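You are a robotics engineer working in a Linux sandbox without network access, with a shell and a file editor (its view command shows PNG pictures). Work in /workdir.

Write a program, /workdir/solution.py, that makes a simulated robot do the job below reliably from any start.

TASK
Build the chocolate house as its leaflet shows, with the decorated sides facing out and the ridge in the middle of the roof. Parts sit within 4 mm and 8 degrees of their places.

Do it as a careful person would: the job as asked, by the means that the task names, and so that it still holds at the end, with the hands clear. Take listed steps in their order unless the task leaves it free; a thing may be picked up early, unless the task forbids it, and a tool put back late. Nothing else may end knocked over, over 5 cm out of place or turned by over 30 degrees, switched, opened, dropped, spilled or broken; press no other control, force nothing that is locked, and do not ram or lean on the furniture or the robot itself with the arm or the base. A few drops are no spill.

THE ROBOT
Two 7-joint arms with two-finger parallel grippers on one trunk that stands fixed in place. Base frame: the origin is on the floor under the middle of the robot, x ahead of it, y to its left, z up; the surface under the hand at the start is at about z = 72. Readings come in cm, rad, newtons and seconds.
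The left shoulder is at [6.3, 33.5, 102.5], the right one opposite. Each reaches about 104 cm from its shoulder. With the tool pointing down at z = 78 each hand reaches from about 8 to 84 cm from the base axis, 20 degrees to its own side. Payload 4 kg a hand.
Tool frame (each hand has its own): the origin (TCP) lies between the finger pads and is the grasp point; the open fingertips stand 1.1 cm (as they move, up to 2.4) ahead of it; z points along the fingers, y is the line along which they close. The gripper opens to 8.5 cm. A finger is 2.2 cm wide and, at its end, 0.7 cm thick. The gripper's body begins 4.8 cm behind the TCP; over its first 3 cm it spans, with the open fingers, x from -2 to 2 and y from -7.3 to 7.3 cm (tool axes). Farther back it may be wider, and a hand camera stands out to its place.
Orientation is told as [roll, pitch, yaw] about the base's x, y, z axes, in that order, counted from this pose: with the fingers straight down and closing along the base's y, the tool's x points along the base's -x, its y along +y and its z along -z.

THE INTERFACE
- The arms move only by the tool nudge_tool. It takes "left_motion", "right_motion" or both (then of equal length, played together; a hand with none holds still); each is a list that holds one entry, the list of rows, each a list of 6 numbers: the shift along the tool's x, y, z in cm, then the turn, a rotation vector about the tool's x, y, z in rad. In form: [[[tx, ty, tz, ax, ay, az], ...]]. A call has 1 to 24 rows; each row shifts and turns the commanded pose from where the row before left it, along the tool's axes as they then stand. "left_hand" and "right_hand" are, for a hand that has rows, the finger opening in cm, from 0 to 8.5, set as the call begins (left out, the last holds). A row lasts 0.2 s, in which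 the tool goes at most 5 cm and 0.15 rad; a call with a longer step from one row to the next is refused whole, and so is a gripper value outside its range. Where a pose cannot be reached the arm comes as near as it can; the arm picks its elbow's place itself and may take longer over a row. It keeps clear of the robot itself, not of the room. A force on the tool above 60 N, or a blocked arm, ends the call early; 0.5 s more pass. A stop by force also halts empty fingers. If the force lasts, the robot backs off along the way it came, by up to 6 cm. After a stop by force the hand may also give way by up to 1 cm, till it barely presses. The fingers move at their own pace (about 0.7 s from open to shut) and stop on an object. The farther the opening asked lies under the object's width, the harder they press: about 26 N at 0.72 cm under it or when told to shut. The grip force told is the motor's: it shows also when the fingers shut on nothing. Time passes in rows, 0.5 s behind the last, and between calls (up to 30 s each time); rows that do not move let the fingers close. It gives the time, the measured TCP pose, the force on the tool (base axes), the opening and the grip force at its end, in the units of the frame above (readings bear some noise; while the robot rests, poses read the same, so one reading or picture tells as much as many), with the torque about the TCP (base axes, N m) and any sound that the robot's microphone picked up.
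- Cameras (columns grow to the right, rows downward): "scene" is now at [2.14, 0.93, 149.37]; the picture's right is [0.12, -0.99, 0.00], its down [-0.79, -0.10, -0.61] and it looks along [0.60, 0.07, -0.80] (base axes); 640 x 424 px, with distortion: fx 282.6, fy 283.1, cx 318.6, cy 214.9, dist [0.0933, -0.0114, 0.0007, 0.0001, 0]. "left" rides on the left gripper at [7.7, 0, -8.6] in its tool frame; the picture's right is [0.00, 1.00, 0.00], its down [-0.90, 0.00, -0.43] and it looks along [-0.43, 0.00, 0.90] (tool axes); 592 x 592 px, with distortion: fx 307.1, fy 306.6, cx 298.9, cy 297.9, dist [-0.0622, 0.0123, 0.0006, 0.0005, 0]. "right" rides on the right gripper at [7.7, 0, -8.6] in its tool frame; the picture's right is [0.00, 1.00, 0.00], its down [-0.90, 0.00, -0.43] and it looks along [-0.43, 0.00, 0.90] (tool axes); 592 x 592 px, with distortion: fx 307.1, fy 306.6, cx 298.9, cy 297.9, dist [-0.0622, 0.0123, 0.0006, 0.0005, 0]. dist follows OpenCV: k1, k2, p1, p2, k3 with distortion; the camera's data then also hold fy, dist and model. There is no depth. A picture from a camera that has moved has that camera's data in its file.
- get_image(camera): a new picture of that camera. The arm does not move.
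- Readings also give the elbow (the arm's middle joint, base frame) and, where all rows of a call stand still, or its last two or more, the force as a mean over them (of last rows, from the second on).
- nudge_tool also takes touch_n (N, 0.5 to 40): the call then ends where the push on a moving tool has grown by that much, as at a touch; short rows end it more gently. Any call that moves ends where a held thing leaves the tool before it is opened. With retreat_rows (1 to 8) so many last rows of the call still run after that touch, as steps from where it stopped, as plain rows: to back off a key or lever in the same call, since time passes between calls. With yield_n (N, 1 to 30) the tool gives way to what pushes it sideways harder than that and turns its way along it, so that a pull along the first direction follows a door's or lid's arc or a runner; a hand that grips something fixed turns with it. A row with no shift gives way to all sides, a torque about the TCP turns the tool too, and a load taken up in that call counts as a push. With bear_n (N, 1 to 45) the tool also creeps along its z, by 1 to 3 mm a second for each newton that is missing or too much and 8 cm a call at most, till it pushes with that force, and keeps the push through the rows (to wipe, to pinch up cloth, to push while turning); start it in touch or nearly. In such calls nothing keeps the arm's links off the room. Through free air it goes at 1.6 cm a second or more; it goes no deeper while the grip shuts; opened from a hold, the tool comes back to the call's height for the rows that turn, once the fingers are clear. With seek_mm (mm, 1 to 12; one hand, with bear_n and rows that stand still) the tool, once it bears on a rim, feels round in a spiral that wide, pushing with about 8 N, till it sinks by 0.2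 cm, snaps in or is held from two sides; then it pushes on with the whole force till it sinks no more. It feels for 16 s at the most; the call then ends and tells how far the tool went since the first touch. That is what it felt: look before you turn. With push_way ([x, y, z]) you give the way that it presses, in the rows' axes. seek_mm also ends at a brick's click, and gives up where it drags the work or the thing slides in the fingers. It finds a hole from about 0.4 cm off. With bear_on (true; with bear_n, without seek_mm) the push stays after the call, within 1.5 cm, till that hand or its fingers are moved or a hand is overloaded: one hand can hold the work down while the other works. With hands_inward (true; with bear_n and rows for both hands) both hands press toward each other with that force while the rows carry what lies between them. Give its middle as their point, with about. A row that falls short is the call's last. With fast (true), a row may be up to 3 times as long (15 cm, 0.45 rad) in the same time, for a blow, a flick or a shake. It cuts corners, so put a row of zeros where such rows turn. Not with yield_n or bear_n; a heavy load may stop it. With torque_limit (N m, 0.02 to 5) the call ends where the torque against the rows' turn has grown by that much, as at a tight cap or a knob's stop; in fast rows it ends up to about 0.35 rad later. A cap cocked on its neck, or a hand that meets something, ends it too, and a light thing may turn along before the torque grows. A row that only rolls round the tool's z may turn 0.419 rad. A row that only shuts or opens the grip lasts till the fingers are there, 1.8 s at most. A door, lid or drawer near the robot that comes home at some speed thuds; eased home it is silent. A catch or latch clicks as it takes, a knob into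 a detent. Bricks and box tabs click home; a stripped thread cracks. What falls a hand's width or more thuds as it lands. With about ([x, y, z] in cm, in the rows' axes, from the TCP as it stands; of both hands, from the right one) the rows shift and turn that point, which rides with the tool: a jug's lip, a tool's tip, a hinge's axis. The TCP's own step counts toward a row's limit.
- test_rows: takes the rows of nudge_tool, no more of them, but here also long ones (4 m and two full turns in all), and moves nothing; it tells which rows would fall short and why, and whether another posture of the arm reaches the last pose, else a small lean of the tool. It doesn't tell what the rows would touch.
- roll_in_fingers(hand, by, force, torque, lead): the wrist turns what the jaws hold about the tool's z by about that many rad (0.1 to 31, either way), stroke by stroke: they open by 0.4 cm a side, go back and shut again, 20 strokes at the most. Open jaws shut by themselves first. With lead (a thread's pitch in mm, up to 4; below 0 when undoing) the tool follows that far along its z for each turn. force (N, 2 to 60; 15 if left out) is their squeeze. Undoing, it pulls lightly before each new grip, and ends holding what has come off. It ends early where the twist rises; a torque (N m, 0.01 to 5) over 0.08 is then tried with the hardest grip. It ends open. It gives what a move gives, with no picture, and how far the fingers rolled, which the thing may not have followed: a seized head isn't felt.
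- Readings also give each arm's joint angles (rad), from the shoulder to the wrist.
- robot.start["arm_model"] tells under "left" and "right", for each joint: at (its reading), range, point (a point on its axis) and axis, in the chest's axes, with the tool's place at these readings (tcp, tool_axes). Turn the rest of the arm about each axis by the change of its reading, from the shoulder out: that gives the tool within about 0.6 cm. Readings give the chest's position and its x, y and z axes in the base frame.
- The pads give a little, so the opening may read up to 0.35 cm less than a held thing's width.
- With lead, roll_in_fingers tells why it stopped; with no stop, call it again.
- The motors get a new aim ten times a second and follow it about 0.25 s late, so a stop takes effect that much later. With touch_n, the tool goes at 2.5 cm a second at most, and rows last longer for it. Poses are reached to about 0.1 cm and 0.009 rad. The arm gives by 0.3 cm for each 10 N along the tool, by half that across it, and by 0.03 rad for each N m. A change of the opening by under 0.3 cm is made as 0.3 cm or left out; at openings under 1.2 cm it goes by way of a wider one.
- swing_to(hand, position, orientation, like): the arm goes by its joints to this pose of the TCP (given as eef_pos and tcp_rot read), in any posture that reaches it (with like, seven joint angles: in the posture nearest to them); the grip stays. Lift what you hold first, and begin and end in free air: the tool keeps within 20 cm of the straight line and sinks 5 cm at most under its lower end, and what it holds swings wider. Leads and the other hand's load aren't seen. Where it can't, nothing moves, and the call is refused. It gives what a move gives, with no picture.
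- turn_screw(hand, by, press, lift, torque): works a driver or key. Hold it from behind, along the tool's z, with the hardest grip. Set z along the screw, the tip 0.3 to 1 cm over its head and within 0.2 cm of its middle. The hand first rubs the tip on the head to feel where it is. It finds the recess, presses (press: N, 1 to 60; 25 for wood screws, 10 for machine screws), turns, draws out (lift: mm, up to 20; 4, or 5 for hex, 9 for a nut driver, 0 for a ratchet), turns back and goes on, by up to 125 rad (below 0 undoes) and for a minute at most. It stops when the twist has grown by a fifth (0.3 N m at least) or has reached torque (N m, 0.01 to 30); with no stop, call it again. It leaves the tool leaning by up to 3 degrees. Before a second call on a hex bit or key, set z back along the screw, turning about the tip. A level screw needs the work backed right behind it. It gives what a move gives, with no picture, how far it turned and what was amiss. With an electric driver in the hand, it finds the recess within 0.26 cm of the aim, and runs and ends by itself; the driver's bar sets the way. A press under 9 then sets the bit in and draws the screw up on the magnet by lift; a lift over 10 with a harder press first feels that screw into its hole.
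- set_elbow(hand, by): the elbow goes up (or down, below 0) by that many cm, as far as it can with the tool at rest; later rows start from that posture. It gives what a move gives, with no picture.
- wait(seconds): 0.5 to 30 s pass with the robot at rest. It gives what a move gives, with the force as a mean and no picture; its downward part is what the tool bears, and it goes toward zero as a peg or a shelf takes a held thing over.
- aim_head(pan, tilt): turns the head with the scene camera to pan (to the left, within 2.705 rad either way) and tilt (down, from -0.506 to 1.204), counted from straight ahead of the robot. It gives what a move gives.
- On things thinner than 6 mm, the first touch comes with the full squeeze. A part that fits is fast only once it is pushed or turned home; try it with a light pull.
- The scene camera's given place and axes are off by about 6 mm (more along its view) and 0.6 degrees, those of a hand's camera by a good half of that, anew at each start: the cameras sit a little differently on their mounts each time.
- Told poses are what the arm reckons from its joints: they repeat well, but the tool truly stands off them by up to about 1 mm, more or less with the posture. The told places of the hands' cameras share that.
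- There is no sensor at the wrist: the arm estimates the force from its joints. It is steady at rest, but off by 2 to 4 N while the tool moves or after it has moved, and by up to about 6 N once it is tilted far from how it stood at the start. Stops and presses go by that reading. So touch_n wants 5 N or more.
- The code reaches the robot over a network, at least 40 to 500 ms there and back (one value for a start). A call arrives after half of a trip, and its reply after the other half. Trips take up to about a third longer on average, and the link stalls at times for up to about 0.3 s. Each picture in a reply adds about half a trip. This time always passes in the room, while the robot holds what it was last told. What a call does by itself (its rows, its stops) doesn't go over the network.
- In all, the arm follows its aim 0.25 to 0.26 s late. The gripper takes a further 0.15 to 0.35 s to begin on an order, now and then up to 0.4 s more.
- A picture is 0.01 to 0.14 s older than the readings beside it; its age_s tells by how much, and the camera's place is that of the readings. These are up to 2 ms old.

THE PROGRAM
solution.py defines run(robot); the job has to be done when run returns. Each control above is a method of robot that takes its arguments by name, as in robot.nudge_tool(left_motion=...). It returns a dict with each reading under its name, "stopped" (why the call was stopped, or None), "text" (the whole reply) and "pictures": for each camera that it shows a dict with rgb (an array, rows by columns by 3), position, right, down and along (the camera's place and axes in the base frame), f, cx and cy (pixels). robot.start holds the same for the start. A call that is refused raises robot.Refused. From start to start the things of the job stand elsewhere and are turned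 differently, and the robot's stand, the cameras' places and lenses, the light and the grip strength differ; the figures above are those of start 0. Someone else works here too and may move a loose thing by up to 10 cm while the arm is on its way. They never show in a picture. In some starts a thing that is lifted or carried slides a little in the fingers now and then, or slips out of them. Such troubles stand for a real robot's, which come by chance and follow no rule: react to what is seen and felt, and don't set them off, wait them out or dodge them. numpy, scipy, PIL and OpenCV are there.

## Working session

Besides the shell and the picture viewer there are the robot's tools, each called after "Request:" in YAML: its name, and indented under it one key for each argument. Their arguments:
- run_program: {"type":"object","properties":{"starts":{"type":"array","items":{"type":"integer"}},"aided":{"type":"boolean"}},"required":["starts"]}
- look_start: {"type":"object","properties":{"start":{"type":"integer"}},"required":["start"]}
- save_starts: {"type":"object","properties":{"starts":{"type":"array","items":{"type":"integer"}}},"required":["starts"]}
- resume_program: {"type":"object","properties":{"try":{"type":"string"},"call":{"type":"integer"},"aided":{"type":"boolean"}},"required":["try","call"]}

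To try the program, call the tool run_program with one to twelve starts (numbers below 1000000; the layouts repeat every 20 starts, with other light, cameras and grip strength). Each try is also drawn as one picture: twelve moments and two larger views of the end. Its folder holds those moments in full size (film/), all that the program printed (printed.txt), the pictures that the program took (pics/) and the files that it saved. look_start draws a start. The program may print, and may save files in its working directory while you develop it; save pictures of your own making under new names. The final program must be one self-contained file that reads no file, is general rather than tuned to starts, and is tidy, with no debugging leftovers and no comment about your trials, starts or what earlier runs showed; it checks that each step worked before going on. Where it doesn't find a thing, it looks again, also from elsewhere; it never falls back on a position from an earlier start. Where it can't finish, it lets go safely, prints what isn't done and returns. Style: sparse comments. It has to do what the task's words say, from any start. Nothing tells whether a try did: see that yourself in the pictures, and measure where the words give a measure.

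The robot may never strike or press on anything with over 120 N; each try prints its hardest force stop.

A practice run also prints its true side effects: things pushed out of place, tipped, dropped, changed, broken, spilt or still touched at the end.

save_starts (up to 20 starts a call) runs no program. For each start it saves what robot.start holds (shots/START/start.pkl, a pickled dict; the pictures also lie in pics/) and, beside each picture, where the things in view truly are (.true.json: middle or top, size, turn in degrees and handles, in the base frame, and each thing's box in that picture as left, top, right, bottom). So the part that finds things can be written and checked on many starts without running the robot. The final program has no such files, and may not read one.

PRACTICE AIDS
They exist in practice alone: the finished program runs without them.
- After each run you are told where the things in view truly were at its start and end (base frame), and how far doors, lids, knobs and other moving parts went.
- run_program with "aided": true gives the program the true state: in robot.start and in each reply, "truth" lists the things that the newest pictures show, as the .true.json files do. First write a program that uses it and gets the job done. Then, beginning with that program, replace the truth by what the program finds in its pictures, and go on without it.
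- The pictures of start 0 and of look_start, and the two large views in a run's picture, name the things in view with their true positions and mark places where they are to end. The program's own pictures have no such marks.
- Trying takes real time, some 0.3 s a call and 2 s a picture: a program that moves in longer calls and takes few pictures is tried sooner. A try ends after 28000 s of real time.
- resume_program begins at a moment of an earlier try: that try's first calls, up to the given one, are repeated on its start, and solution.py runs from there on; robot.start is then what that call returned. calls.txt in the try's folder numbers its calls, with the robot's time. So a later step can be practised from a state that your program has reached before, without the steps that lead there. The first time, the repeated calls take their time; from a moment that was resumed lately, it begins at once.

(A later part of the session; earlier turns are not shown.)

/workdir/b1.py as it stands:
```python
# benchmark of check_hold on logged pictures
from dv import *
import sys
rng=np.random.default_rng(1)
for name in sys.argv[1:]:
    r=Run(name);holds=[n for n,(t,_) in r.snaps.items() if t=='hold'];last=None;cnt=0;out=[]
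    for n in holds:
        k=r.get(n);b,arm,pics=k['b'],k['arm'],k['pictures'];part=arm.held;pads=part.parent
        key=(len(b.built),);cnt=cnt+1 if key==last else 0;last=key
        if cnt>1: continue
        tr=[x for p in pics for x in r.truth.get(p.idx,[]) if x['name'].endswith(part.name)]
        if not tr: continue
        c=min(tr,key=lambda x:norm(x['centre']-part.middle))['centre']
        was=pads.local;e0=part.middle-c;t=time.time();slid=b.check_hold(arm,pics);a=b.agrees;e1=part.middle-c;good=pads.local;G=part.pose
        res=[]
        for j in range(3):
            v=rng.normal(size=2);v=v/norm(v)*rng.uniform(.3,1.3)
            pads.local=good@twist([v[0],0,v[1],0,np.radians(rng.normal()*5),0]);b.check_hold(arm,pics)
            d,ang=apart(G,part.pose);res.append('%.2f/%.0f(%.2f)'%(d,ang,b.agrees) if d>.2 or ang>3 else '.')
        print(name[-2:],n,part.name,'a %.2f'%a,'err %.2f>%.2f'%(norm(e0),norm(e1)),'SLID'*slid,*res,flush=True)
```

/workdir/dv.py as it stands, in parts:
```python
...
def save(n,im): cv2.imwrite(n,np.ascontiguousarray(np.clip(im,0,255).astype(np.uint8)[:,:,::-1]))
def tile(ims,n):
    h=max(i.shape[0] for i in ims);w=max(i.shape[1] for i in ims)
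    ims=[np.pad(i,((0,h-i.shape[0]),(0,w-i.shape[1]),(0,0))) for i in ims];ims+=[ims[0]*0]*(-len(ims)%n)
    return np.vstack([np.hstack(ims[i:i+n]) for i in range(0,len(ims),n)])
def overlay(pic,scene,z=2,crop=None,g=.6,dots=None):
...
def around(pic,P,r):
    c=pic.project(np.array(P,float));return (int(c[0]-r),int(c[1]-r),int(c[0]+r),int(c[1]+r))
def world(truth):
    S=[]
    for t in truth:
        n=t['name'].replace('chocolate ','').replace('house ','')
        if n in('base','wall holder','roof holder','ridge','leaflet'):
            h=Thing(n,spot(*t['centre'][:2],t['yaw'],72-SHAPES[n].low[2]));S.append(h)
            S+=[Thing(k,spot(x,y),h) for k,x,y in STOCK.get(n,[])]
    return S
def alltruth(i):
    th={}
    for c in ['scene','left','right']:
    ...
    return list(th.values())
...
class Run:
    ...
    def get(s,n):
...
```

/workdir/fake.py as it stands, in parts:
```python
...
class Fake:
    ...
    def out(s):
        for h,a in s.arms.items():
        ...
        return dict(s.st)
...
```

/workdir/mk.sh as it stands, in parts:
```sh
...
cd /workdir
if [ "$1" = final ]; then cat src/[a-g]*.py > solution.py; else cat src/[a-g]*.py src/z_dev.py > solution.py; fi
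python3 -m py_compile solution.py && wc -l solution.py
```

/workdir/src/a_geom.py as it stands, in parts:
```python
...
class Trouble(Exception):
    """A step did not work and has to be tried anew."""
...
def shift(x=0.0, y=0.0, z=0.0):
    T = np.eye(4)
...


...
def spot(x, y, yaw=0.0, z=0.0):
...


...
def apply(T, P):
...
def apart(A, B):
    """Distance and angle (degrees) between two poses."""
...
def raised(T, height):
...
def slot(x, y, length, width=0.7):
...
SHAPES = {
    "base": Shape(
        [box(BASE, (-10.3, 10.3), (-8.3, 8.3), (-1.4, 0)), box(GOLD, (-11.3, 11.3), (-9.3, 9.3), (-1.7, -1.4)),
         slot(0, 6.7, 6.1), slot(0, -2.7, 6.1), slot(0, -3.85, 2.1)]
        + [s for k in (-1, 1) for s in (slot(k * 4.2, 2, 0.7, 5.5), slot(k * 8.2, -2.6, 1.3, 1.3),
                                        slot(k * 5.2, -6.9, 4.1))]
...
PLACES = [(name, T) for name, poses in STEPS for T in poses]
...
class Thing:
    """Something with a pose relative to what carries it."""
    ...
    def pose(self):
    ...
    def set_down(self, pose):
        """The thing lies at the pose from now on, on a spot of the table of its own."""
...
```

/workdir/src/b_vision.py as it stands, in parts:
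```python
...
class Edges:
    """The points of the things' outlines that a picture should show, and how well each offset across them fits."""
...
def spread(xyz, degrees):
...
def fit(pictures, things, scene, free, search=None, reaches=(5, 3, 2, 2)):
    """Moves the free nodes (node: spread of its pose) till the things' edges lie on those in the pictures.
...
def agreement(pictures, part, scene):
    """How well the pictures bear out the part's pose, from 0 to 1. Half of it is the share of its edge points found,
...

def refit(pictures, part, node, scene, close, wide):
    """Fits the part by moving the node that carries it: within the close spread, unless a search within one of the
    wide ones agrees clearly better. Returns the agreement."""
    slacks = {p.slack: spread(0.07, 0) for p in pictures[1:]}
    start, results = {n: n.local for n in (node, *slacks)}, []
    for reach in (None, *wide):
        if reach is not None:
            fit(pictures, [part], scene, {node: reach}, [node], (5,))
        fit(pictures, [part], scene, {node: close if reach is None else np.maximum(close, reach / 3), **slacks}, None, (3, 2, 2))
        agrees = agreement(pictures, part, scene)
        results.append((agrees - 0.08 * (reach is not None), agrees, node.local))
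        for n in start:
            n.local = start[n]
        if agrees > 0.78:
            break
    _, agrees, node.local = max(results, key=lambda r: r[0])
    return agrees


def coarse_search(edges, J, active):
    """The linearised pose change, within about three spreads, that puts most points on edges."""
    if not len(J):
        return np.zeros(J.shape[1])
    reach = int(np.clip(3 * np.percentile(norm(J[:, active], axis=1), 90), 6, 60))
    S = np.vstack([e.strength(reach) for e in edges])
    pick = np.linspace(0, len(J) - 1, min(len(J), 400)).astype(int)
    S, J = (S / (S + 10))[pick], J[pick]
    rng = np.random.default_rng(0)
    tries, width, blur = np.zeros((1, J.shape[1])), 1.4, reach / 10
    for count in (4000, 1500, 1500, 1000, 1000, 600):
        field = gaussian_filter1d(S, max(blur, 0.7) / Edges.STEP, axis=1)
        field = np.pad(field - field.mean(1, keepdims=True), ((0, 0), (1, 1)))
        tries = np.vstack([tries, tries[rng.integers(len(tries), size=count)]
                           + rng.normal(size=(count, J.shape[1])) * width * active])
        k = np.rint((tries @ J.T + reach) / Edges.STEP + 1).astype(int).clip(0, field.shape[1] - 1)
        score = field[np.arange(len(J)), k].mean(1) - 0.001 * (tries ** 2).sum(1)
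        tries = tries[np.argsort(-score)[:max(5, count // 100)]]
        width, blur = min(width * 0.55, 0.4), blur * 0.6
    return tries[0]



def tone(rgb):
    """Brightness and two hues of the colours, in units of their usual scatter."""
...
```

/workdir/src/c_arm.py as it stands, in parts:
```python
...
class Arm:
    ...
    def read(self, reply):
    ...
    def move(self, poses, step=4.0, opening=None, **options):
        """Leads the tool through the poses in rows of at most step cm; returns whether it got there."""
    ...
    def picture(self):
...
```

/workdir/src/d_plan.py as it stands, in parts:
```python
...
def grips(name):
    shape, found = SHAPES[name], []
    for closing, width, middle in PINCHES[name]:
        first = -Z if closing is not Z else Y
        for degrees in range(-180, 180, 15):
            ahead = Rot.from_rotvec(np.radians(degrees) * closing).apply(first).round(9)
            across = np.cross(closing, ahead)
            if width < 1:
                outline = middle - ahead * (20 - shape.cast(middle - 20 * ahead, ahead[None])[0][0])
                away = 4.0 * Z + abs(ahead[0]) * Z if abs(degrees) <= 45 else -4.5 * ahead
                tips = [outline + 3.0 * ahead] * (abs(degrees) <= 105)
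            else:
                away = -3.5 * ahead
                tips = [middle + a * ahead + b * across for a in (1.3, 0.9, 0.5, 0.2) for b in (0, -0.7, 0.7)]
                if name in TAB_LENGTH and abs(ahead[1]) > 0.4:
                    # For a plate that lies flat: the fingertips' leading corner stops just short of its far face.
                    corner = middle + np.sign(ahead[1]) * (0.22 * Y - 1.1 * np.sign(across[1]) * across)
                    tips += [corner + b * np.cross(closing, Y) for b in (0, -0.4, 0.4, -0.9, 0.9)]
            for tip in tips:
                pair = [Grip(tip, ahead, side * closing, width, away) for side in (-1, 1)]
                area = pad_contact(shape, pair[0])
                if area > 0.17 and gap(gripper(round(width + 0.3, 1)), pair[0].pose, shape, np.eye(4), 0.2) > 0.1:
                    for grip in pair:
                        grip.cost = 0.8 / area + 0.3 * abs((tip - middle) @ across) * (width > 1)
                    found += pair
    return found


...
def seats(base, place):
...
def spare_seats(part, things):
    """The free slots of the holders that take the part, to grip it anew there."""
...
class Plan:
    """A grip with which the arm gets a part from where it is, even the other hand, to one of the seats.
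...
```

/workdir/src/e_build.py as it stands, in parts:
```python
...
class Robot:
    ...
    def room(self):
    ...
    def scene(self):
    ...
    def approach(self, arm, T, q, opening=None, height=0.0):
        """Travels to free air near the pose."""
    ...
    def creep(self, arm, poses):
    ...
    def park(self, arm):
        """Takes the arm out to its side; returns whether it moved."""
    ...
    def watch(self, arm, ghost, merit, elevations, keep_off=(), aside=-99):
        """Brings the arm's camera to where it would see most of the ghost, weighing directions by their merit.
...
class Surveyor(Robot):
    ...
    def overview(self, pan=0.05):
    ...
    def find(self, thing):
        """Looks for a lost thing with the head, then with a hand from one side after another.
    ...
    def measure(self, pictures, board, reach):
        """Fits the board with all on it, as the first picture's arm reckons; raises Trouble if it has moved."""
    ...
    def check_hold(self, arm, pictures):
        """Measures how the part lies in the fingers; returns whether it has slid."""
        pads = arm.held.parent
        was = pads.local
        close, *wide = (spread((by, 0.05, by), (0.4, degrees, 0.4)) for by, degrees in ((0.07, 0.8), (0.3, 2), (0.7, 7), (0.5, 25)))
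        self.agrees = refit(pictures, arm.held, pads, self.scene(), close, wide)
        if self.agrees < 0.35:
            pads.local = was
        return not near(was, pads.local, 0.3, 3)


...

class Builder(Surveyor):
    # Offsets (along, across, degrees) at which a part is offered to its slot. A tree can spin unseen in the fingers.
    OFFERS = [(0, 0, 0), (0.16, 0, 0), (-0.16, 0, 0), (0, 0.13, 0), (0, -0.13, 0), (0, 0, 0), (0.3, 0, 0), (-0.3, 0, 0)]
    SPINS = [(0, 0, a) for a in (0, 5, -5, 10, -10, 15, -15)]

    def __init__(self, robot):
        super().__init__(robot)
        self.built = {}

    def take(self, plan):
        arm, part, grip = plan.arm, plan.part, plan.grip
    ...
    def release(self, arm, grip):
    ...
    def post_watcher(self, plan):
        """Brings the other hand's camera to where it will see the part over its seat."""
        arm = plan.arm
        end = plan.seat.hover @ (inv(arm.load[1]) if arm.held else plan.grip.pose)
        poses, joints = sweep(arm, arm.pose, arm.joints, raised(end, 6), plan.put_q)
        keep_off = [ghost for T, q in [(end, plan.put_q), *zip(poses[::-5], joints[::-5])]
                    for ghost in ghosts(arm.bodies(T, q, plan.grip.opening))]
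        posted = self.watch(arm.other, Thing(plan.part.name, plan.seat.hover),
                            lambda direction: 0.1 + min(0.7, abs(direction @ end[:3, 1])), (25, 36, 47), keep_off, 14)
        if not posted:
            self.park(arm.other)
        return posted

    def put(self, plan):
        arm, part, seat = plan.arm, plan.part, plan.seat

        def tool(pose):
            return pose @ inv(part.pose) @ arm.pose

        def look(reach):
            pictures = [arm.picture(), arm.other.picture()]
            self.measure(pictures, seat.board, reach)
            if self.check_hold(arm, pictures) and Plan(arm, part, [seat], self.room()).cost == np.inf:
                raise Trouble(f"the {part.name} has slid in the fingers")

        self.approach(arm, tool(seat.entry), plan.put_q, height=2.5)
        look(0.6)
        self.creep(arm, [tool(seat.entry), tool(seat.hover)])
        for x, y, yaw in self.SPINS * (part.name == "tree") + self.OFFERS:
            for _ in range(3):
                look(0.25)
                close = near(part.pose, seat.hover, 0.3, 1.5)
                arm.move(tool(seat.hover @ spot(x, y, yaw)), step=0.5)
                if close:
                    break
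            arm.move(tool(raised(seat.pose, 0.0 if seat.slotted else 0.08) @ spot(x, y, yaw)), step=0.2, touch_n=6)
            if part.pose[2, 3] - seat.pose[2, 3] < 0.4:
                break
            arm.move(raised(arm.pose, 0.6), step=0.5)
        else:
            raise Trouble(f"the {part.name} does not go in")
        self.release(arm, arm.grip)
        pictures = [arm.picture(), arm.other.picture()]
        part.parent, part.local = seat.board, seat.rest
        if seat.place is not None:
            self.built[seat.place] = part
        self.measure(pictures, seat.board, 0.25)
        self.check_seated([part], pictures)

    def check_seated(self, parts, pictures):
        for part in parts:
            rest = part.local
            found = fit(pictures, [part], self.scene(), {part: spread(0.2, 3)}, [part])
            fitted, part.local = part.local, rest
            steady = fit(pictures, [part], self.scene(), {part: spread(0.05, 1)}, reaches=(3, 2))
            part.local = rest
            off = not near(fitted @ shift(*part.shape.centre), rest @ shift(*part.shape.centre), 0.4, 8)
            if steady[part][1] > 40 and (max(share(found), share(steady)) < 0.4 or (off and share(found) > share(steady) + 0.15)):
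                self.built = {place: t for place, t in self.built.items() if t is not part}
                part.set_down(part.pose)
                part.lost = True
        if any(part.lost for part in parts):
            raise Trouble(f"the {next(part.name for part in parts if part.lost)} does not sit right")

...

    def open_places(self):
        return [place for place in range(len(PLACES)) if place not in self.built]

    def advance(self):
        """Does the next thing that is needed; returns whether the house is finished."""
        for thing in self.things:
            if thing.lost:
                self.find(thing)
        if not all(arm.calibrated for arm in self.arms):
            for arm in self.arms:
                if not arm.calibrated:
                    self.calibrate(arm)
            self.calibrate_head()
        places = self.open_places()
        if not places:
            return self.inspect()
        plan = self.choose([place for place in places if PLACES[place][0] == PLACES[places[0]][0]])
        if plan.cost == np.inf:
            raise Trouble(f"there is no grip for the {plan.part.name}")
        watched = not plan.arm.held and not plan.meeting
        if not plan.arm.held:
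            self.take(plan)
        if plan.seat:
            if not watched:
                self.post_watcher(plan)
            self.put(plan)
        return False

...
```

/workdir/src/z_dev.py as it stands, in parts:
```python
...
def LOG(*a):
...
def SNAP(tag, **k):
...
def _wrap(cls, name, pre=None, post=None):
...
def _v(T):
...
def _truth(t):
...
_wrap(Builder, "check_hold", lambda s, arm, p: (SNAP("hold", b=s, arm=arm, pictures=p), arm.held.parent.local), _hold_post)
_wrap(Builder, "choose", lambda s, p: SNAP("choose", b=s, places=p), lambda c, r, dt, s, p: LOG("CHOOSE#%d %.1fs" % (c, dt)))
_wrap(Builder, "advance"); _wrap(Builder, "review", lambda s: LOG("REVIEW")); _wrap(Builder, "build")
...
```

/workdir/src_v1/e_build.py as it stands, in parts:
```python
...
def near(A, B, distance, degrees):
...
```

```bash
cd /workdir && for d in runs/00[5-8]*; do awk -v d=$d '/PUT#/{p=$4" "$5} /HOLD#/{ if ($0~/SLID/) print d, p, $0}' $d/log.txt; done | cut -c6-200; grep -h "trouble" runs/00[5-8]*/printed.txt
```

```text
007_start1 roof slab [188 335s]  HOLD#272 SLID [ 0.06 -0.02  0.38] [ 0.9 -1.3  0.2] TRUE off [ 0.09 -0.08 -0.02] yaw -6.0/-7 tilt 35/34
008_start4 wall base [74 165s]  HOLD#132 SLID [-0.12 -0.   -0.3 ] [ 0.6  3.3 -0.3] TRUE off [-0.06 -0.05  0.16] yaw 94.0/94 tilt 2/4
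008_start4 door base [150 331s]  HOLD#247 SLID [-0.16  0.03 -0.02] [-0.1  4.3 -0. ] TRUE off [ 0.05 -0.22  0.11] yaw 4.0/4 tilt 0/4
008_start6 tree base [246 547s]  HOLD#349 SLID [-0.01 -0.04  0.55] [-0.5 -1.8  0.2] TRUE off [-0.11  0.03  0.04] yaw -12.0/-11 tilt 1/2
008_start6 fence base [320 721s]  HOLD#449 SLID [ 0.14 -0.01  0.3 ] [ 0.  -2.5  0.1] TRUE off [0.05 0.08 0.24] yaw 80.0/80 tilt 0/3
008_start7 gable base [117 214s]  HOLD#178 SLID [-0.79  0.06  0.31] [0.3 0.3 0.2] TRUE off [ 0.02 -0.89 -0.32] yaw -93.0/-94 tilt 0/0
008_start7 gable base [140 237s]  HOLD#223 SLID [-0.03 -0.05  0.19] [0.8 4.3 0.5] TRUE off [-0.08 -0.45 -0.43] yaw -93.0/-94 tilt 2/4
008_start7 door base [169 291s]  HOLD#271 SLID [ 0.15  0.01 -0.18] [ 0.  -3.6  0.1] TRUE off [-0.13 -0.01  0.26] yaw -94.0/-94 tilt 1/3
[263] trouble in put the tree does not go in
[27] trouble in travel the left hand touched something
[326] trouble in put: the tree does not go in
[372] trouble in put: the tree does not go in
[423] trouble in put: the tree does not go in
[471] trouble in put: the tree does not go in
[517] trouble in put: the tree does not go in
[569] trouble in put: the tree does not go in
[617] trouble in put: the tree does not go in
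[665] trouble in put: the tree does not go in
[719] trouble in put: the tree does not go in
[764] trouble in put: the tree does not go in
[812] trouble in put: the tree does not go in
[862] trouble in put: the tree does not go in
[862] trouble in build: the tree does not go in
```

```bash
cd /workdir && python3 - <<'E'
def sub(p,a,b):
    s=open(p).read();assert s.count(a)==1,(p,a[:50],s.count(a));open(p,'w').write(s.replace(a,b))
v='src/b_vision.py';d='src/d_plan.py';e='src/e_build.py'
sub(v,'''def refit(pictures, part, node, scene, close, wide):
    """Fits the part by moving the node that carries it: within the close spread, unless a search within one of the
    wide ones agrees clearly better. Returns the agreement."""
    slacks = {p.slack: spread(0.07, 0) for p in pictures[1:]}
    start, results = {n: n.local for n in (node, *slacks)}, []
    for reach in (None, *wide):
        if reach is not None:
            fit(pictures, [part], scene, {node: reach}, [node], (5,))
        fit(pictures, [part], scene, {node: close if reach is None else np.maximum(close, reach / 3), **slacks}, None, (3, 2, 2))
        agrees = agreement(pictures, part, scene)
        results.append((agrees - 0.08 * (reach is not None), agrees, node.local))
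        for n in start:
            n.local = start[n]
        if agrees > 0.78:
            break
    _, agrees, node.local = max(results, key=lambda r: r[0])
    return agrees
''','''def refit(pictures, part, node, scene, close, wide):
    """Fits the part by moving the node that carries it: within the close spread, unless a search within one of the
    wide ones agrees clearly better. Returns the agreement."""
    slacks = {p.slack: spread(0.07, 0) for p in pictures[1:]}
    start, best = {n: n.local for n in (node, *slacks)}, (-1, 0, None)
    afar = [(shift(x, 0, z), wide[0]) for z in (1.0, 2.0, 0, -1.0) for x in (0, -1.0, 1.0) if x or z]
    for k, (offset, reach) in enumerate([(np.eye(4), reach) for reach in (close, *wide)] + afar):
        if best[1] > (0.78 if k <= len(wide) else 0.55):
            break
        node.local = node.local @ offset
        if k:
            fit(pictures, [part], scene, {node: reach}, [node], (5,))
        fit(pictures, [part], scene, {node: np.maximum(close, reach / 3), **slacks}, None, (3, 2, 2))
        agrees = agreement(pictures, part, scene)
        best = max(best, (agrees - 0.08 * (k > 0) - 0.08 * (k > len(wide)), agrees, node.local), key=lambda b: b[0])
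        for n in start:
            n.local = start[n]
    node.local = best[2]
    return best[1]
''')
sub(v,'''    return tries[0]



''','''    return tries[0]


''')
sub(d,"        for degrees in range(-180, 180, 15):\n","        for degrees in (*range(-180, 180, 15), -8, 8):\n")
sub(d,"                away = -3.5 * ahead\n","                away = 3.5 * Z if ahead[2] < -0.95 else -3.5 * ahead\n")
sub(e,'''        self.agrees = refit(pictures, arm.held, pads, self.scene(), close, wide)
        if self.agrees < 0.35:
''','''        if refit(pictures, arm.held, pads, self.scene(), close, wide) < 0.35:
''')
sub('b1.py',"rng=np","_r=refit\ndef refit(*a):\n    Builder.agrees=_r(*a);return Builder.agrees\nimport dv;dv.refit=refit\nrng=np")
E
export OMP_NUM_THREADS=1; (python3 b1.py 008_start7 008_start5 > /tmp/b1a.txt &  python3 b1.py 008_start8 008_start9 > /tmp/b1b.txt; wait); cat /tmp/b1a.txt /tmp/b1b.txt | grep -v "  . . .$"; python3 /tmp/d1.py | sed -n '/----/,$p' | grep -E "^(left|right)"
```

```text
t7 84 wall a 0.52 err 0.36>0.26  0.52/1(0.58) 0.52/1(0.58) 0.53/1(0.58)
t7 152 gable a 0.51 err 0.10>0.12  . 0.51/1(0.58) .
t7 178 gable a 0.84 err 0.13>0.16  0.54/2(0.77) 0.58/1(0.81) 0.38/2(0.77)
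t7 185 gable a 0.60 err 0.92>0.86 SLID 0.35/0(0.51) 0.26/1(0.60) 0.69/7(0.54)
t7 271 door a 0.79 err 0.07>0.08  0.72/3(0.66) . .
t7 406 ridge a 0.51 err 0.15>0.14  0.12/5(0.58) . 0.11/5(0.56)
t7 490 fence a 0.88 err 0.18>0.13  . 0.23/6(0.69) .
t5 117 wall a 0.54 err 0.12>0.12  . . 0.44/0(0.53)
t5 209 door a 0.81 err 0.15>0.17  . . 0.49/4(0.69)
t5 283 roof slab a 0.87 err 0.14>0.09  . 0.61/2(0.87) .
t5 338 tree a 0.71 err 0.16>0.16  0.20/2(0.72) . .
t5 369 tree a 0.68 err 0.12>0.10  . 0.35/4(0.66) 0.66/7(0.65)
t5 400 fence a 0.84 err 0.05>0.10  . 0.42/20(0.68) .
t5 437 fence a 0.90 err 0.07>0.10  . . 0.08/7(0.59)
t8 149 gable a 0.53 err 0.11>0.08  . 0.62/1(0.60) .
t8 197 gable a 0.75 err 0.08>0.09  0.20/2(0.68) . .
t8 202 gable a 0.57 err 0.06>0.10  0.43/1(0.51) . 0.73/0(0.52)
t8 233 door a 0.70 err 0.04>0.09  0.47/4(0.63) 0.44/4(0.67) 0.91/6(0.64)
t8 301 roof slab a 0.78 err 0.06>0.04  0.31/2(0.90) . 0.31/2(0.89)
t8 483 fence a 0.80 err 0.05>0.07  0.76/17(0.65) . .
t9 214 door a 0.78 err 0.08>0.10  1.04/1(0.57) 0.92/4(0.65) 0.84/2(0.68)
t9 271 roof slab a 0.88 err 0.07>0.08  0.23/1(0.83) . .
t9 366 tree a 0.79 err 0.21>0.22  . 0.42/5(0.68) .
t9 396 fence a 0.85 err 0.13>0.09  . 0.10/9(0.74) .
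t9 420 fence a 0.82 err 0.18>0.14  . . 0.12/13(0.75)
left 2.389755180597827
right 3.1605676813135597
```

```bash
cd /workdir && python3 - <<'E'
def sub(p,a,b):
    s=open(p).read();assert s.count(a)==1,(p,a[:50],s.count(a));open(p,'w').write(s.replace(a,b))
def between_(p,a,b,new):
    s=open(p).read();i=s.index(a);j=s.index(b,i);open(p,'w').write(s[:i]+new+s[j:])
e='src/e_build.py'
between_(e,'    def put(self, plan):','    def open_places','''    def put(self, plan):
        arm, part, seat = plan.arm, plan.part, plan.seat

        def tool(pose):
            return pose @ inv(part.pose) @ arm.pose

        def look(reach):
            pictures = [arm.picture(), arm.other.picture() if self.watched else self.overview()]
            self.measure(pictures, seat.board, reach)
            if arm.held and self.check_hold(arm, pictures) and Plan(arm, part, [seat], self.room()).cost == np.inf:
                raise Trouble(f"the {part.name} has slid in the fingers")
            return pictures

        def home():
            sunk = apply(part.pose, part.shape.centre)[2] - apply(seat.pose, part.shape.centre)[2] < 0.35
            return sunk and (part.name == "tree" or near(part.pose, seat.pose, 0.6, 4.5))

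        self.approach(arm, tool(seat.entry), plan.put_q, height=2.5)
        look(0.6)
        self.creep(arm, [tool(seat.entry), tool(seat.hover)])
        for x, y, yaw in self.SPINS * (part.name == "tree") + self.OFFERS:
            for _ in range(3):
                look(0.25)
                close = near(part.pose, seat.hover, 0.3, 1.5)
                arm.move(tool(seat.hover @ spot(x, y, yaw)), step=0.5)
                if close:
                    break
            above = arm.pose
            arm.move(tool(raised(seat.pose, 0.0 if seat.slotted else 0.08) @ spot(x, y, yaw)), step=0.2, touch_n=6)
            # A part that meets the slot's rim can give way in the fingers without being felt.
            if home() and look(0.25) and home():
                break
            arm.move(above, step=0.5)
        else:
            raise Trouble(f"the {part.name} does not go in")
        self.release(arm, arm.grip)
        part.parent, part.local = seat.board, seat.rest
        if seat.place is not None:
            self.built[seat.place] = part
        self.check_seated([part], look(0.25))

    def check_seated(self, parts, pictures):
        for part in parts:
            rest, middle = part.pose, shift(*part.shape.centre)
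            local = part.local
            agrees = refit(pictures, part, part, self.scene(), spread(0.06, 1), [spread(0.25, 3), spread(0.5, 8)])
            if agrees > 0.35 and sits(part.name, part.pose @ middle, rest @ middle):
                part.local = local
            else:
                self.built = {place: t for place, t in self.built.items() if t is not part}
                part.set_down(part.pose if agrees > 0.5 else rest)
                part.lost = True
        if any(part.lost for part in parts):
            raise Trouble(f"the {next(part.name for part in parts if part.lost)} does not sit right")

    def adopt(self, part):
        """Counts a part that has been found anew as built if it sits in its place."""
        middle = shift(*part.shape.centre)
        for place in self.open_places():
            for seat in seats(self.base, place) if PLACES[place][0] == part.name else []:
                if sits(part.name, part.pose @ middle, self.base.pose @ seat.rest @ middle):
                    part.parent, part.local, self.built[place] = self.base, seat.rest, part

    def best_plan(self, arms, part, choices):
        return min((Plan(arm, part, choices, self.room()) for arm in arms), key=lambda plan: plan.cost)

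    def plan_for(self, arms, part, choices):
        """The best plan to get the part to one of the seats, if need be by way of a holder's slot."""
        plan = self.best_plan(arms, part, choices)
        if plan.cost < 8:
            return plan
        others = [t for t in self.room() if t is not part]
        stages = spare_seats(part, self.room())
        for seat in stages:
            seat.cost += min(Plan(arm, Thing(part.name, seat.rest, seat.board), choices, others).cost for arm in self.arms)
        return self.best_plan(arms, part, choices + [seat for seat in stages if seat.cost < np.inf])

    def choose(self, places):
        """The plan for the next part of a step. A part that is held or has fallen goes first."""
        parts = [t for t in self.room() if t.name == PLACES[places[0]][0] and t not in self.built.values()]
        choices = [seat for place in places for seat in seats(self.base, place)]
        for arm in self.arms:
            if arm.held:
                plan = self.plan_for([arm], arm.held, choices)
                return plan if plan.cost < 25 else self.plan_for([arm.other], arm.held, choices)
        for part in parts:
            if part.loose:
                plan = self.plan_for(self.arms, part, choices)
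                return plan if plan.cost < 25 else self.best_plan(self.arms, part, [])
        plans = {(i, k): self.best_plan(self.arms, part, seats(self.base, place))
                 for i, part in enumerate(parts) for k, place in enumerate(places)}

        def total(key):
            rest = plans.get((1 - key[0], 1 - key[1]))
            return plans[key].cost + (0.9 * min(rest.cost, 50) if rest else 0)

        plan = plans[min(plans, key=total)]
        return plan if plan.cost < np.inf else min((self.plan_for(self.arms, t, choices) for t in parts), key=lambda p: p.cost)

''')
sub(e,'''        posted = self.watch(arm.other, Thing(plan.part.name, plan.seat.hover),
                            lambda direction: 0.1 + min(0.7, abs(direction @ end[:3, 1])), (25, 36, 47), keep_off, 14)
        if not posted:
            self.park(arm.other)
        return posted
''','''        self.watched = self.watch(arm.other, Thing(plan.part.name, plan.seat.hover),
                                  lambda direction: 0.1 + min(0.7, abs(direction @ end[:3, 1])), (25, 36, 47), keep_off, 14)
        if not self.watched:
            self.park(arm.other)
        return self.watched
''')
sub(e,"        self.built = {}\n\n","        self.built, self.watched = {}, False\n\n")
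sub(e,'''                self.find(thing)
''','''                self.find(thing)
                self.adopt(thing)
''')
sub(e,'''        watched = not plan.arm.held and not plan.meeting
        if not plan.arm.held:
            self.take(plan)
        if plan.seat:
            if not watched:
                self.post_watcher(plan)
''','''        posted = not plan.arm.held and not plan.meeting
        if not plan.arm.held:
            self.take(plan)
        if plan.seat:
            if not posted:
                self.post_watcher(plan)
''')
sub(e,'''class Builder(Surveyor):''','''def sits(part, rest):
    """Whether the part is as near to the pose as the task asks. A tree's spin doesn't show."""
    T = part.pose
    if part.name == "tree":
        return norm(part.middle - apply(rest, part.shape.centre)) < 0.4 and T[:3, 2] @ rest[:3, 2] > np.cos(np.radians(7))
    return near(T @ shift(*part.shape.centre), rest @ shift(*part.shape.centre), 0.4, 5.5)


class Builder(Surveyor):''')
sub(e,'''        for part in parts:
            rest, middle = part.pose, shift(*part.shape.centre)
            local = part.local
''','''        for part in parts:
            rest, local = part.pose, part.local
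''')
sub(e,"sits(part.name, part.pose @ middle, rest @ middle)","sits(part, rest)")
sub(e,'''        middle = shift(*part.shape.centre)
        for place in self.open_places():''','''        for place in self.open_places():''')
sub(e,"if sits(part.name, part.pose @ middle, self.base.pose @ seat.rest @ middle):","if part.loose and sits(part, self.base.pose @ seat.rest):")
sub('fake.py',"I=int(","S.agreement=lambda *a:.9\nI=int(")
sub('src/z_dev.py','''_wrap(Builder, "choose"''','''_wrap(None, "refit", lambda p, part, node, *a: node.local, lambda c, r, dt, p, part, node, *a: LOG(" REFIT %.2f" % r, part.name, "seated" * (node is part), _v(inv(c) @ node.local), _truth(part)))
_wrap(Builder, "check_seated", lambda s, parts, p: LOG("SEATED#%d" % SNAP("seated", b=s, parts=parts, pictures=p)))
_wrap(Builder, "choose"''')
E
cat > b2.py <<'E'
# check_seated on logged pictures (old logs: the fit right after DONE's measure)
from dv import *
import sys
for name in sys.argv[1:]:
    r=Run(name);out=[];last=None
    for n,(t,_) in r.snaps.items():
        if t!='fit':continue
        k=r.get(n)
        if len(k['things'])!=1 or list(k['free'])[0] is not k['things'][0] or not k['search'] or k['things'][0].parent is None or k['things'][0].parent.name!='base':continue
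        part=k['things'][0];rest=part.pose;loc=part.local
        a=refit(k['pictures'],part,part,k['scene'],spread(0.06, 1), [spread(0.25, 3), spread(0.5, 8)])
        m=shift(*part.shape.centre);d=apart(part.pose@m,rest@m)
        out.append('%s %.2f %.2f/%.0f%s'%(part.name[:2]+part.name[-1],a,*d,'' if a>.35 and sits(part,rest) else ' <<<%d'%n))
    print(name,' | '.join(out),flush=True)
E
export OMP_NUM_THREADS=1; (python3 b2.py 008_start4 008_start5 008_start6 008_start7 > /tmp/b1a.txt &  python3 b2.py 008_start8 008_start9 008_start10 008_start11 > /tmp/b1b.txt; wait); cat /tmp/b1a.txt /tmp/b1b.txt
```

```text
008_start4 wal 0.90 0.04/1 | wal 0.94 0.03/0 | gae 0.79 0.04/0 | gae 0.66 0.01/0 | dor 0.70 0.37/5 | rob 0.69 0.05/1 | rob 0.59 0.06/1 | rie 0.93 0.08/0 | tre 0.77 0.06/1 | tre 0.81 0.05/0 | fee 0.94 0.03/0 | fee 0.90 0.06/0 | wal 0.55 0.00/0 | wal 0.55 0.00/0 | gae 0.65 0.08/4 | gae 0.82 0.06/1 | dor 0.67 0.02/0 | rob 0.55 0.10/1 | rob 0.43 0.06/0 | rie 0.82 0.13/0 | tre 0.74 0.01/0 | tre 0.78 0.03/1 | fee 0.74 0.02/0 | fee 0.74 0.03/1
008_start5 wal 0.90 0.05/0 | wal 0.78 0.08/0 | gae 0.78 0.05/0 | gae 0.77 0.03/0 | dor 0.76 0.04/1 | rob 0.69 0.05/1 | rob 0.90 0.20/1 | rie 0.94 0.02/0 | tre 0.81 0.08/0 | tre 0.79 0.06/0 | fee 0.85 0.06/0 | fee 0.92 0.07/0 | wal 0.73 0.04/1 | wal 0.55 0.00/0 | gae 0.57 0.08/2 | gae 0.67 0.03/0 | dor 0.55 0.02/3 | rob 0.74 0.05/1 | rob 0.66 0.07/0 | rie 0.93 0.05/0 | tre 0.84 0.07/0 | tre 0.73 0.02/0 | fee 0.75 0.02/0 | fee 0.74 0.04/0
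008_start6 wal 0.89 0.06/1 | wal 0.92 0.08/0 | gae 0.86 0.02/1 | gae 0.78 0.03/0 | dor 0.69 0.92/3 <<<233 | rob 0.80 0.04/1 | rob 0.73 0.11/0 | rie 0.74 0.03/0 | tre 0.85 0.05/0 | tre 0.72 0.06/0 | fee 0.76 0.04/1 | fee 0.73 0.06/1 | wal 0.55 0.00/0 | wal 0.74 0.03/0 | gae 0.72 0.03/0 | gae 0.74 0.05/1 | dor 0.72 0.03/1 | rob 0.54 0.06/1 | rob 0.76 0.27/0 | rie 0.82 0.07/0 | tre 0.74 0.02/1 | tre 0.85 0.05/0 | fee 0.78 0.01/0 | fee 0.75 0.01/0
008_start7 wal 0.89 0.07/0 | wal 0.89 0.06/1 | gae 0.86 0.02/0 | gae 0.73 0.06/1 | dor 0.74 0.05/0 | rob 0.62 0.26/0 | rob 0.81 0.09/1 | rie 0.75 0.02/0 | tre 0.84 0.05/0 | tre 0.83 0.06/0 | fee 0.85 0.07/1 | fee 0.79 0.03/0 | wal 0.55 0.00/0 | wal 0.77 0.03/1 | gae 0.74 0.03/0 | gae 0.42 0.04/1 | dor 0.59 0.02/0 | rob 0.74 0.31/1 | rob 0.69 0.04/0 | rie 0.94 0.03/0 | tre 0.89 0.09/0 | tre 0.73 0.04/0 | fee 0.65 0.05/0 | fee 0.77 0.07/1
008_start8 wal 0.91 0.05/0 | wal 0.84 0.09/0 | gae 0.82 0.04/0 | gae 0.76 0.04/0 | dor 0.77 0.07/1 | rob 0.84 0.04/1 | rob 0.77 0.09/1 | rie 0.96 0.02/0 | tre 0.78 0.04/0 | tre 0.82 0.08/0 | fee 0.84 0.08/1 | fee 0.92 0.04/0 | wal 0.77 0.06/0 | wal 0.55 0.00/0 | gae 0.69 0.04/0 | gae 0.68 0.19/1 | dor 0.59 0.03/0 | rob 0.71 0.23/1 | rob 0.73 0.07/1 | rie 0.91 0.08/0 | tre 0.85 0.06/0 | tre 0.79 0.04/0 | fee 0.70 0.03/0 | fee 0.76 0.01/0
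008_start9 wal 0.82 0.07/0 | wal 0.85 0.02/0 | gae 0.81 0.04/1 | gae 0.91 0.04/0 | dor 0.75 0.07/2 | rob 0.67 0.08/0 | rob 0.88 0.24/1 | rie 0.92 0.04/0 | tre 0.79 0.07/1 | tre 0.74 0.04/0 | fee 0.86 0.08/1 | fee 0.82 0.10/1 | wal 0.55 0.00/0 | wal 0.80 0.04/0 | gae 0.62 0.21/1 | gae 0.69 0.03/0 | dor 0.63 0.07/1 | rob 0.71 0.09/1 | rob 0.72 0.64/0 <<<494 | rie 0.98 0.07/0 | tre 0.80 0.07/1 | tre 0.79 0.04/0 | fee 0.72 0.11/4 | fee 0.76 0.09/2
008_start10 wal 0.88 0.07/0 | wal 0.94 0.07/0 | gae 0.84 0.03/1 | gae 0.91 0.04/0 | dor 0.64 0.01/0 | rob 0.88 0.06/0 | rob 0.53 0.06/0 | rie 0.91 0.01/0 | tre 0.81 0.04/0 | tre 0.79 0.06/1 | fee 0.83 0.07/0 | fee 0.89 0.05/0 | wal 0.79 0.03/1 | wal 0.55 0.00/0 | gae 0.69 0.05/2 | gae 0.71 0.19/1 | dor 0.55 0.00/0 | rob 0.66 0.09/0 | rob 0.75 0.09/2 | rie 0.82 0.04/0 | tre 0.81 0.05/0 | tre 0.73 0.03/0 | fee 0.75 0.04/0 | fee 0.59 0.02/0
008_start11 wal 0.82 0.09/0 | wal 0.94 0.04/0 | gae 0.84 0.04/0 | gae 0.83 0.03/0 | dor 0.69 0.04/1 | rob 0.82 0.03/0 | rob 0.75 0.09/1 | rie 0.96 0.01/0 | tre 0.82 0.04/1 | tre 0.79 0.02/1 | fee 0.91 0.06/1 | fee 0.82 0.06/1 | wal 0.55 0.00/0 | wal 0.79 0.02/1 | gae 0.71 0.18/1 | gae 0.68 0.04/0 | dor 0.55 0.00/0 | rob 0.68 0.08/0 | rob 0.63 0.05/1 | rie 0.82 0.04/0 | tre 0.86 0.06/0 | tre 0.77 0.05/1 | fee 0.77 0.03/1 | fee 0.82 0.05/0
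```

```bash
cd /workdir && cat > g17.py <<'E'
from dv import *
import sys
ims=[]
for a in sys.argv[1:]:
    name,n=a.split(':');r=Run(name);k=r.get(int(n));part=k['things'][0];R=60 if part.name in('door','tree','fence') else 110
    for rep in (0,1):
        if rep: print(refit(k['pictures'],part,part,k['scene'],spread(0.06, 1), [spread(0.25, 3), spread(0.5, 8)]))
        else: print(agreement(k['pictures'],part,k['scene']));c=part.middle
        for p in k['pictures']: ims.append(overlay(p,None,220/R,around(p,c,R),.6,Edges(p,[part],k['scene'])))
save('v/a.png',tile(ims,4))
E
python3 g17.py 008_start6:233 008_start9:494
```

```text
0.5221631618795519
0.6863636526109107
0.17342503117422642
0.7238794588499209
```

View /workdir/v/a.png

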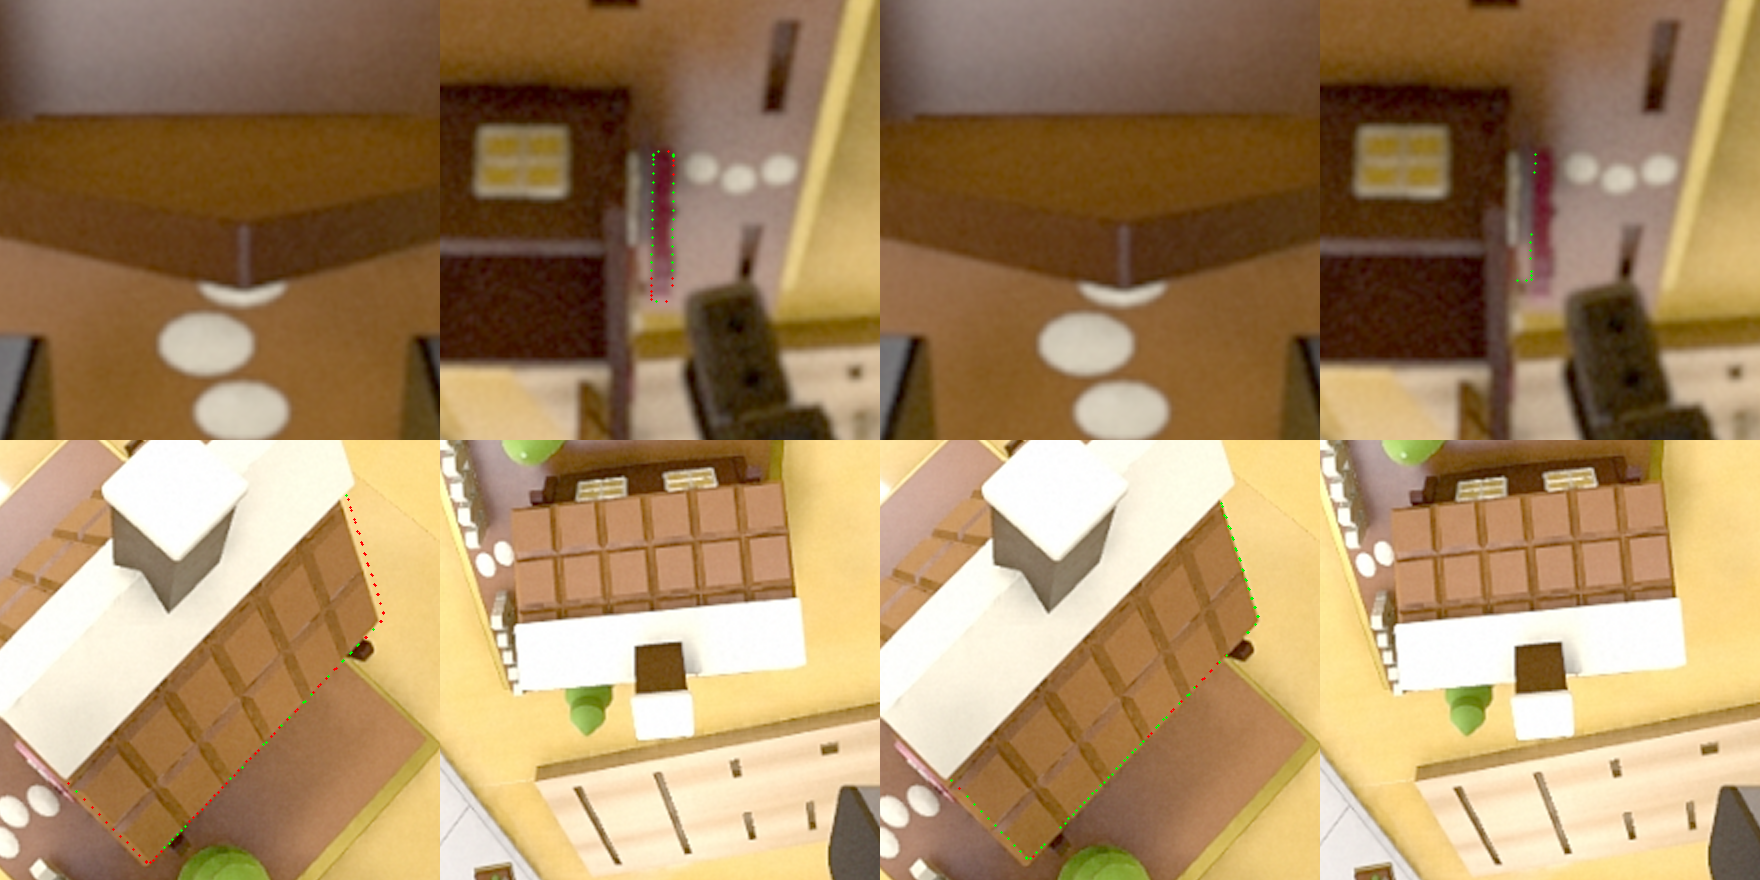

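```bash
cd /workdir && cat > ev.py <<'E'
# true offsets of the built parts in the base's frame, from the last truth seen for each (aided runs)
from dv import *
import sys
for name in sys.argv[1:]:
    r=Run(name);idx=sorted(r.truth);out=[]
    B=[t for i in idx for t in r.truth[i] if t['name'].endswith('base')][-1];B=spot(*B['centre'][:2],B['yaw'],73.7)
    for n,T in PLACES:
        c=apply(B@T,SHAPES[n].centre)
        hit=[t for i in idx[-30:] for t in r.truth[i] if t['name'].endswith(n) and norm(t['centre']-c)<1.5]
        if not hit: out.append(n[:2]+' -');continue
        d=(hit[-1]['centre']-c)@B[:3,:3];out.append('%s %s t%.0f'%(n[:2],' '.join('%.2f'%x for x in d).replace('0.','.'),hit[-1]['tilt']))
    print(name,' | '.join(out))
E
python3 ev.py 008_start{4,5,6,7,8,9,10,11}
```

```text
008_start4 wa .04 .01 -.15 t0 | wa .04 -.00 -.15 t0 | ga .07 -.00 -.10 t0 | ga .01 .01 -.10 t0 | do .03 .05 -.12 t0 | ro .09 -.08 -.12 t45 | ro -.02 .08 -.12 t45 | ri .04 .00 .00 t0 | tr .04 .02 -.15 t0 | tr -.00 -.03 -.15 t0 | fe .03 .02 -.10 t0 | fe .01 .05 -.10 t0
008_start5 wa -.01 -.02 -.15 t0 | wa .11 .02 -.15 t0 | ga -.05 -.00 -.10 t0 | ga .06 .01 -.10 t0 | do .00 .06 -.12 t0 | ro .07 .07 -.12 t45 | ro -.05 .04 -.12 t45 | ri .00 .00 .00 t0 | tr .08 .06 -.15 t0 | tr .05 .02 -.15 t0 | fe .15 .01 -.10 t0 | fe .13 -.04 -.10 t0
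008_start6 wa .01 -.04 -.15 t0 | wa .10 .02 -.15 t0 | ga .04 -.01 -.10 t0 | ga .07 -.01 -.10 t0 | do -.03 .00 -.12 t0 | ro .05 -.02 -.12 t45 | ro .06 -.00 -.12 t45 | ri .06 -.06 .00 t0 | tr -.00 -.12 -.15 t0 | tr .02 .04 -.15 t0 | fe -.00 -.10 -.10 t0 | fe .02 -.00 -.10 t0
008_start7 wa -.02 .02 -.15 t0 | wa .01 -.02 -.15 t0 | ga .05 -.00 -.10 t0 | ga -.03 -.49 -.10 t6 | do -.10 -.05 -.12 t0 | ro -.03 -.27 -.12 t45 | ro -.07 .07 -.12 t45 | ri .00 -.10 .10 t0 | tr -.05 -.08 -.15 t0 | tr -.07 -.04 -.15 t0 | fe -.03 -.04 -.10 t0 | fe -.04 -.08 -.10 t0
008_start8 wa .02 -.07 -.15 t0 | wa .05 -.03 -.15 t0 | ga .12 -.02 -.10 t0 | ga .05 .01 -.10 t0 | do .03 -.04 -.12 t0 | ro .09 .05 -.12 t45 | ro -.02 .05 -.12 t45 | ri .03 -.00 .00 t0 | tr -.04 -.04 -.15 t0 | tr -.05 .04 -.15 t0 | fe -.02 -.09 -.10 t0 | fe -.02 -.01 -.10 t0
008_start9 wa -.05 .10 -.15 t0 | wa -.04 .01 -.15 t0 | ga .03 .00 -.10 t0 | ga -.01 .01 -.10 t0 | do -.03 .05 -.12 t0 | ro .03 -.12 -.12 t45 | ro -.00 .03 -.12 t45 | ri .06 .01 .00 t0 | tr -.00 .07 -.15 t0 | tr .06 .03 -.15 t0 | fe .09 .05 -.10 t0 | fe .07 .03 -.10 t0
008_start10 wa -.10 .03 -.15 t0 | wa -.04 -.03 -.15 t0 | ga -.04 .00 -.10 t0 | ga -.00 .02 -.10 t0 | do -.01 .03 -.12 t0 | ro .02 .03 -.12 t45 | ro -.06 -.01 -.12 t45 | ri -.03 .06 .00 t0 | tr .04 .05 -.15 t0 | tr -.00 -.01 -.15 t0 | fe .06 .03 -.10 t0 | fe .03 -.08 -.10 t0
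008_start11 wa -.02 -.09 -.15 t0 | wa .01 -.03 -.15 t0 | ga .12 -.05 -.10 t0 | ga -.03 -.05 -.10 t0 | do .01 -.02 -.12 t0 | ro .12 -.10 -.12 t45 | ro -.03 .01 -.12 t45 | ri .07 .06 .00 t0 | tr -.07 -.07 -.15 t0 | tr -.05 .03 -.15 t0 | fe -.04 -.08 -.10 t0 | fe -.09 .05 -.10 t0
```

```bash
cd /workdir && python3 - <<'E'
from dv import *
import collections
S=collections.defaultdict(list)
for j in range(40):
    for t in alltruth(j): S[t['name']].append(t)
for n,l in S.items():
    k=n.replace('chocolate ','').replace('house ','')
    print(n,{str(t.get('size')) for t in l},collections.Counter(t['centre'][2] for t in l).most_common(3),SHAPES[k].high-SHAPES[k].low if k in SHAPES else '',SHAPES[k].centre if k in SHAPES else '')
print(l[0])
E
```

```text
chocolate house base {'[22.6, 18.6, 1.7]'} [(72.8, 40)] [22.6  18.6   1.76] [ 0.    0.   -0.82]
chocolate gable {'[11.8, 0.6, 10.4]'} [(78.0, 80)] [11.7   0.63 10.4 ] [ 0.   -0.02  4.4 ]
chocolate wall {'[8.6, 0.6, 5.7]'} [(75.6, 80)] [8.6  0.63 5.7 ] [ 0.   -0.02  2.05]
chocolate door {'[2.8, 0.6, 5.1]'} [(75.3, 40)] [2.8  0.63 5.05] [ 0.   -0.02  1.72]
chocolate tree {'[3.6, 3.6, 7.3]'} [(76.4, 80)] [3.6 3.6 7.3] [0.   0.   2.85]
chocolate fence {'[6.2, 0.6, 3.8]'} [(74.7, 80)] [6.2 0.6 3.8] [0.  0.  1.1]
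chocolate roof slab {'[12.0, 1.1, 6.9]'} [(76.2, 80)] [12.   1.1  6.9] [0.   0.25 2.65]
chocolate ridge {'[3.9, 12.0, 4.4]'} [(74.2, 40)] [ 3.88 12.    4.4 ] [0.  0.  2.2]
roof holder {'[15.0, 28.0, 1.6]'} [(72.8, 40)] [15.  28.   1.6] [ 0.   0.  -0.8]
wall holder {'[13.0, 26.0, 1.6]'} [(72.8, 39)] [13.  26.   1.6] [ 0.   0.  -0.8]
chocolate house leaflet {'[42.0, 19.3, 26.5]'} [(85.3, 30)] [42.  19.3 26.5] [ 0.    0.   13.25]
wide stock bag {'[25.0, 29.0, 8.0]'} [(76.0, 10)]  
{'name': 'wide stock bag', 'centre': [52.0, 61.0, 76.0], 'size': [25.0, 29.0, 8.0], 'yaw': 86.0, 'tilt': 0, 'foot_top_z': [72.0, 80.0]}
```

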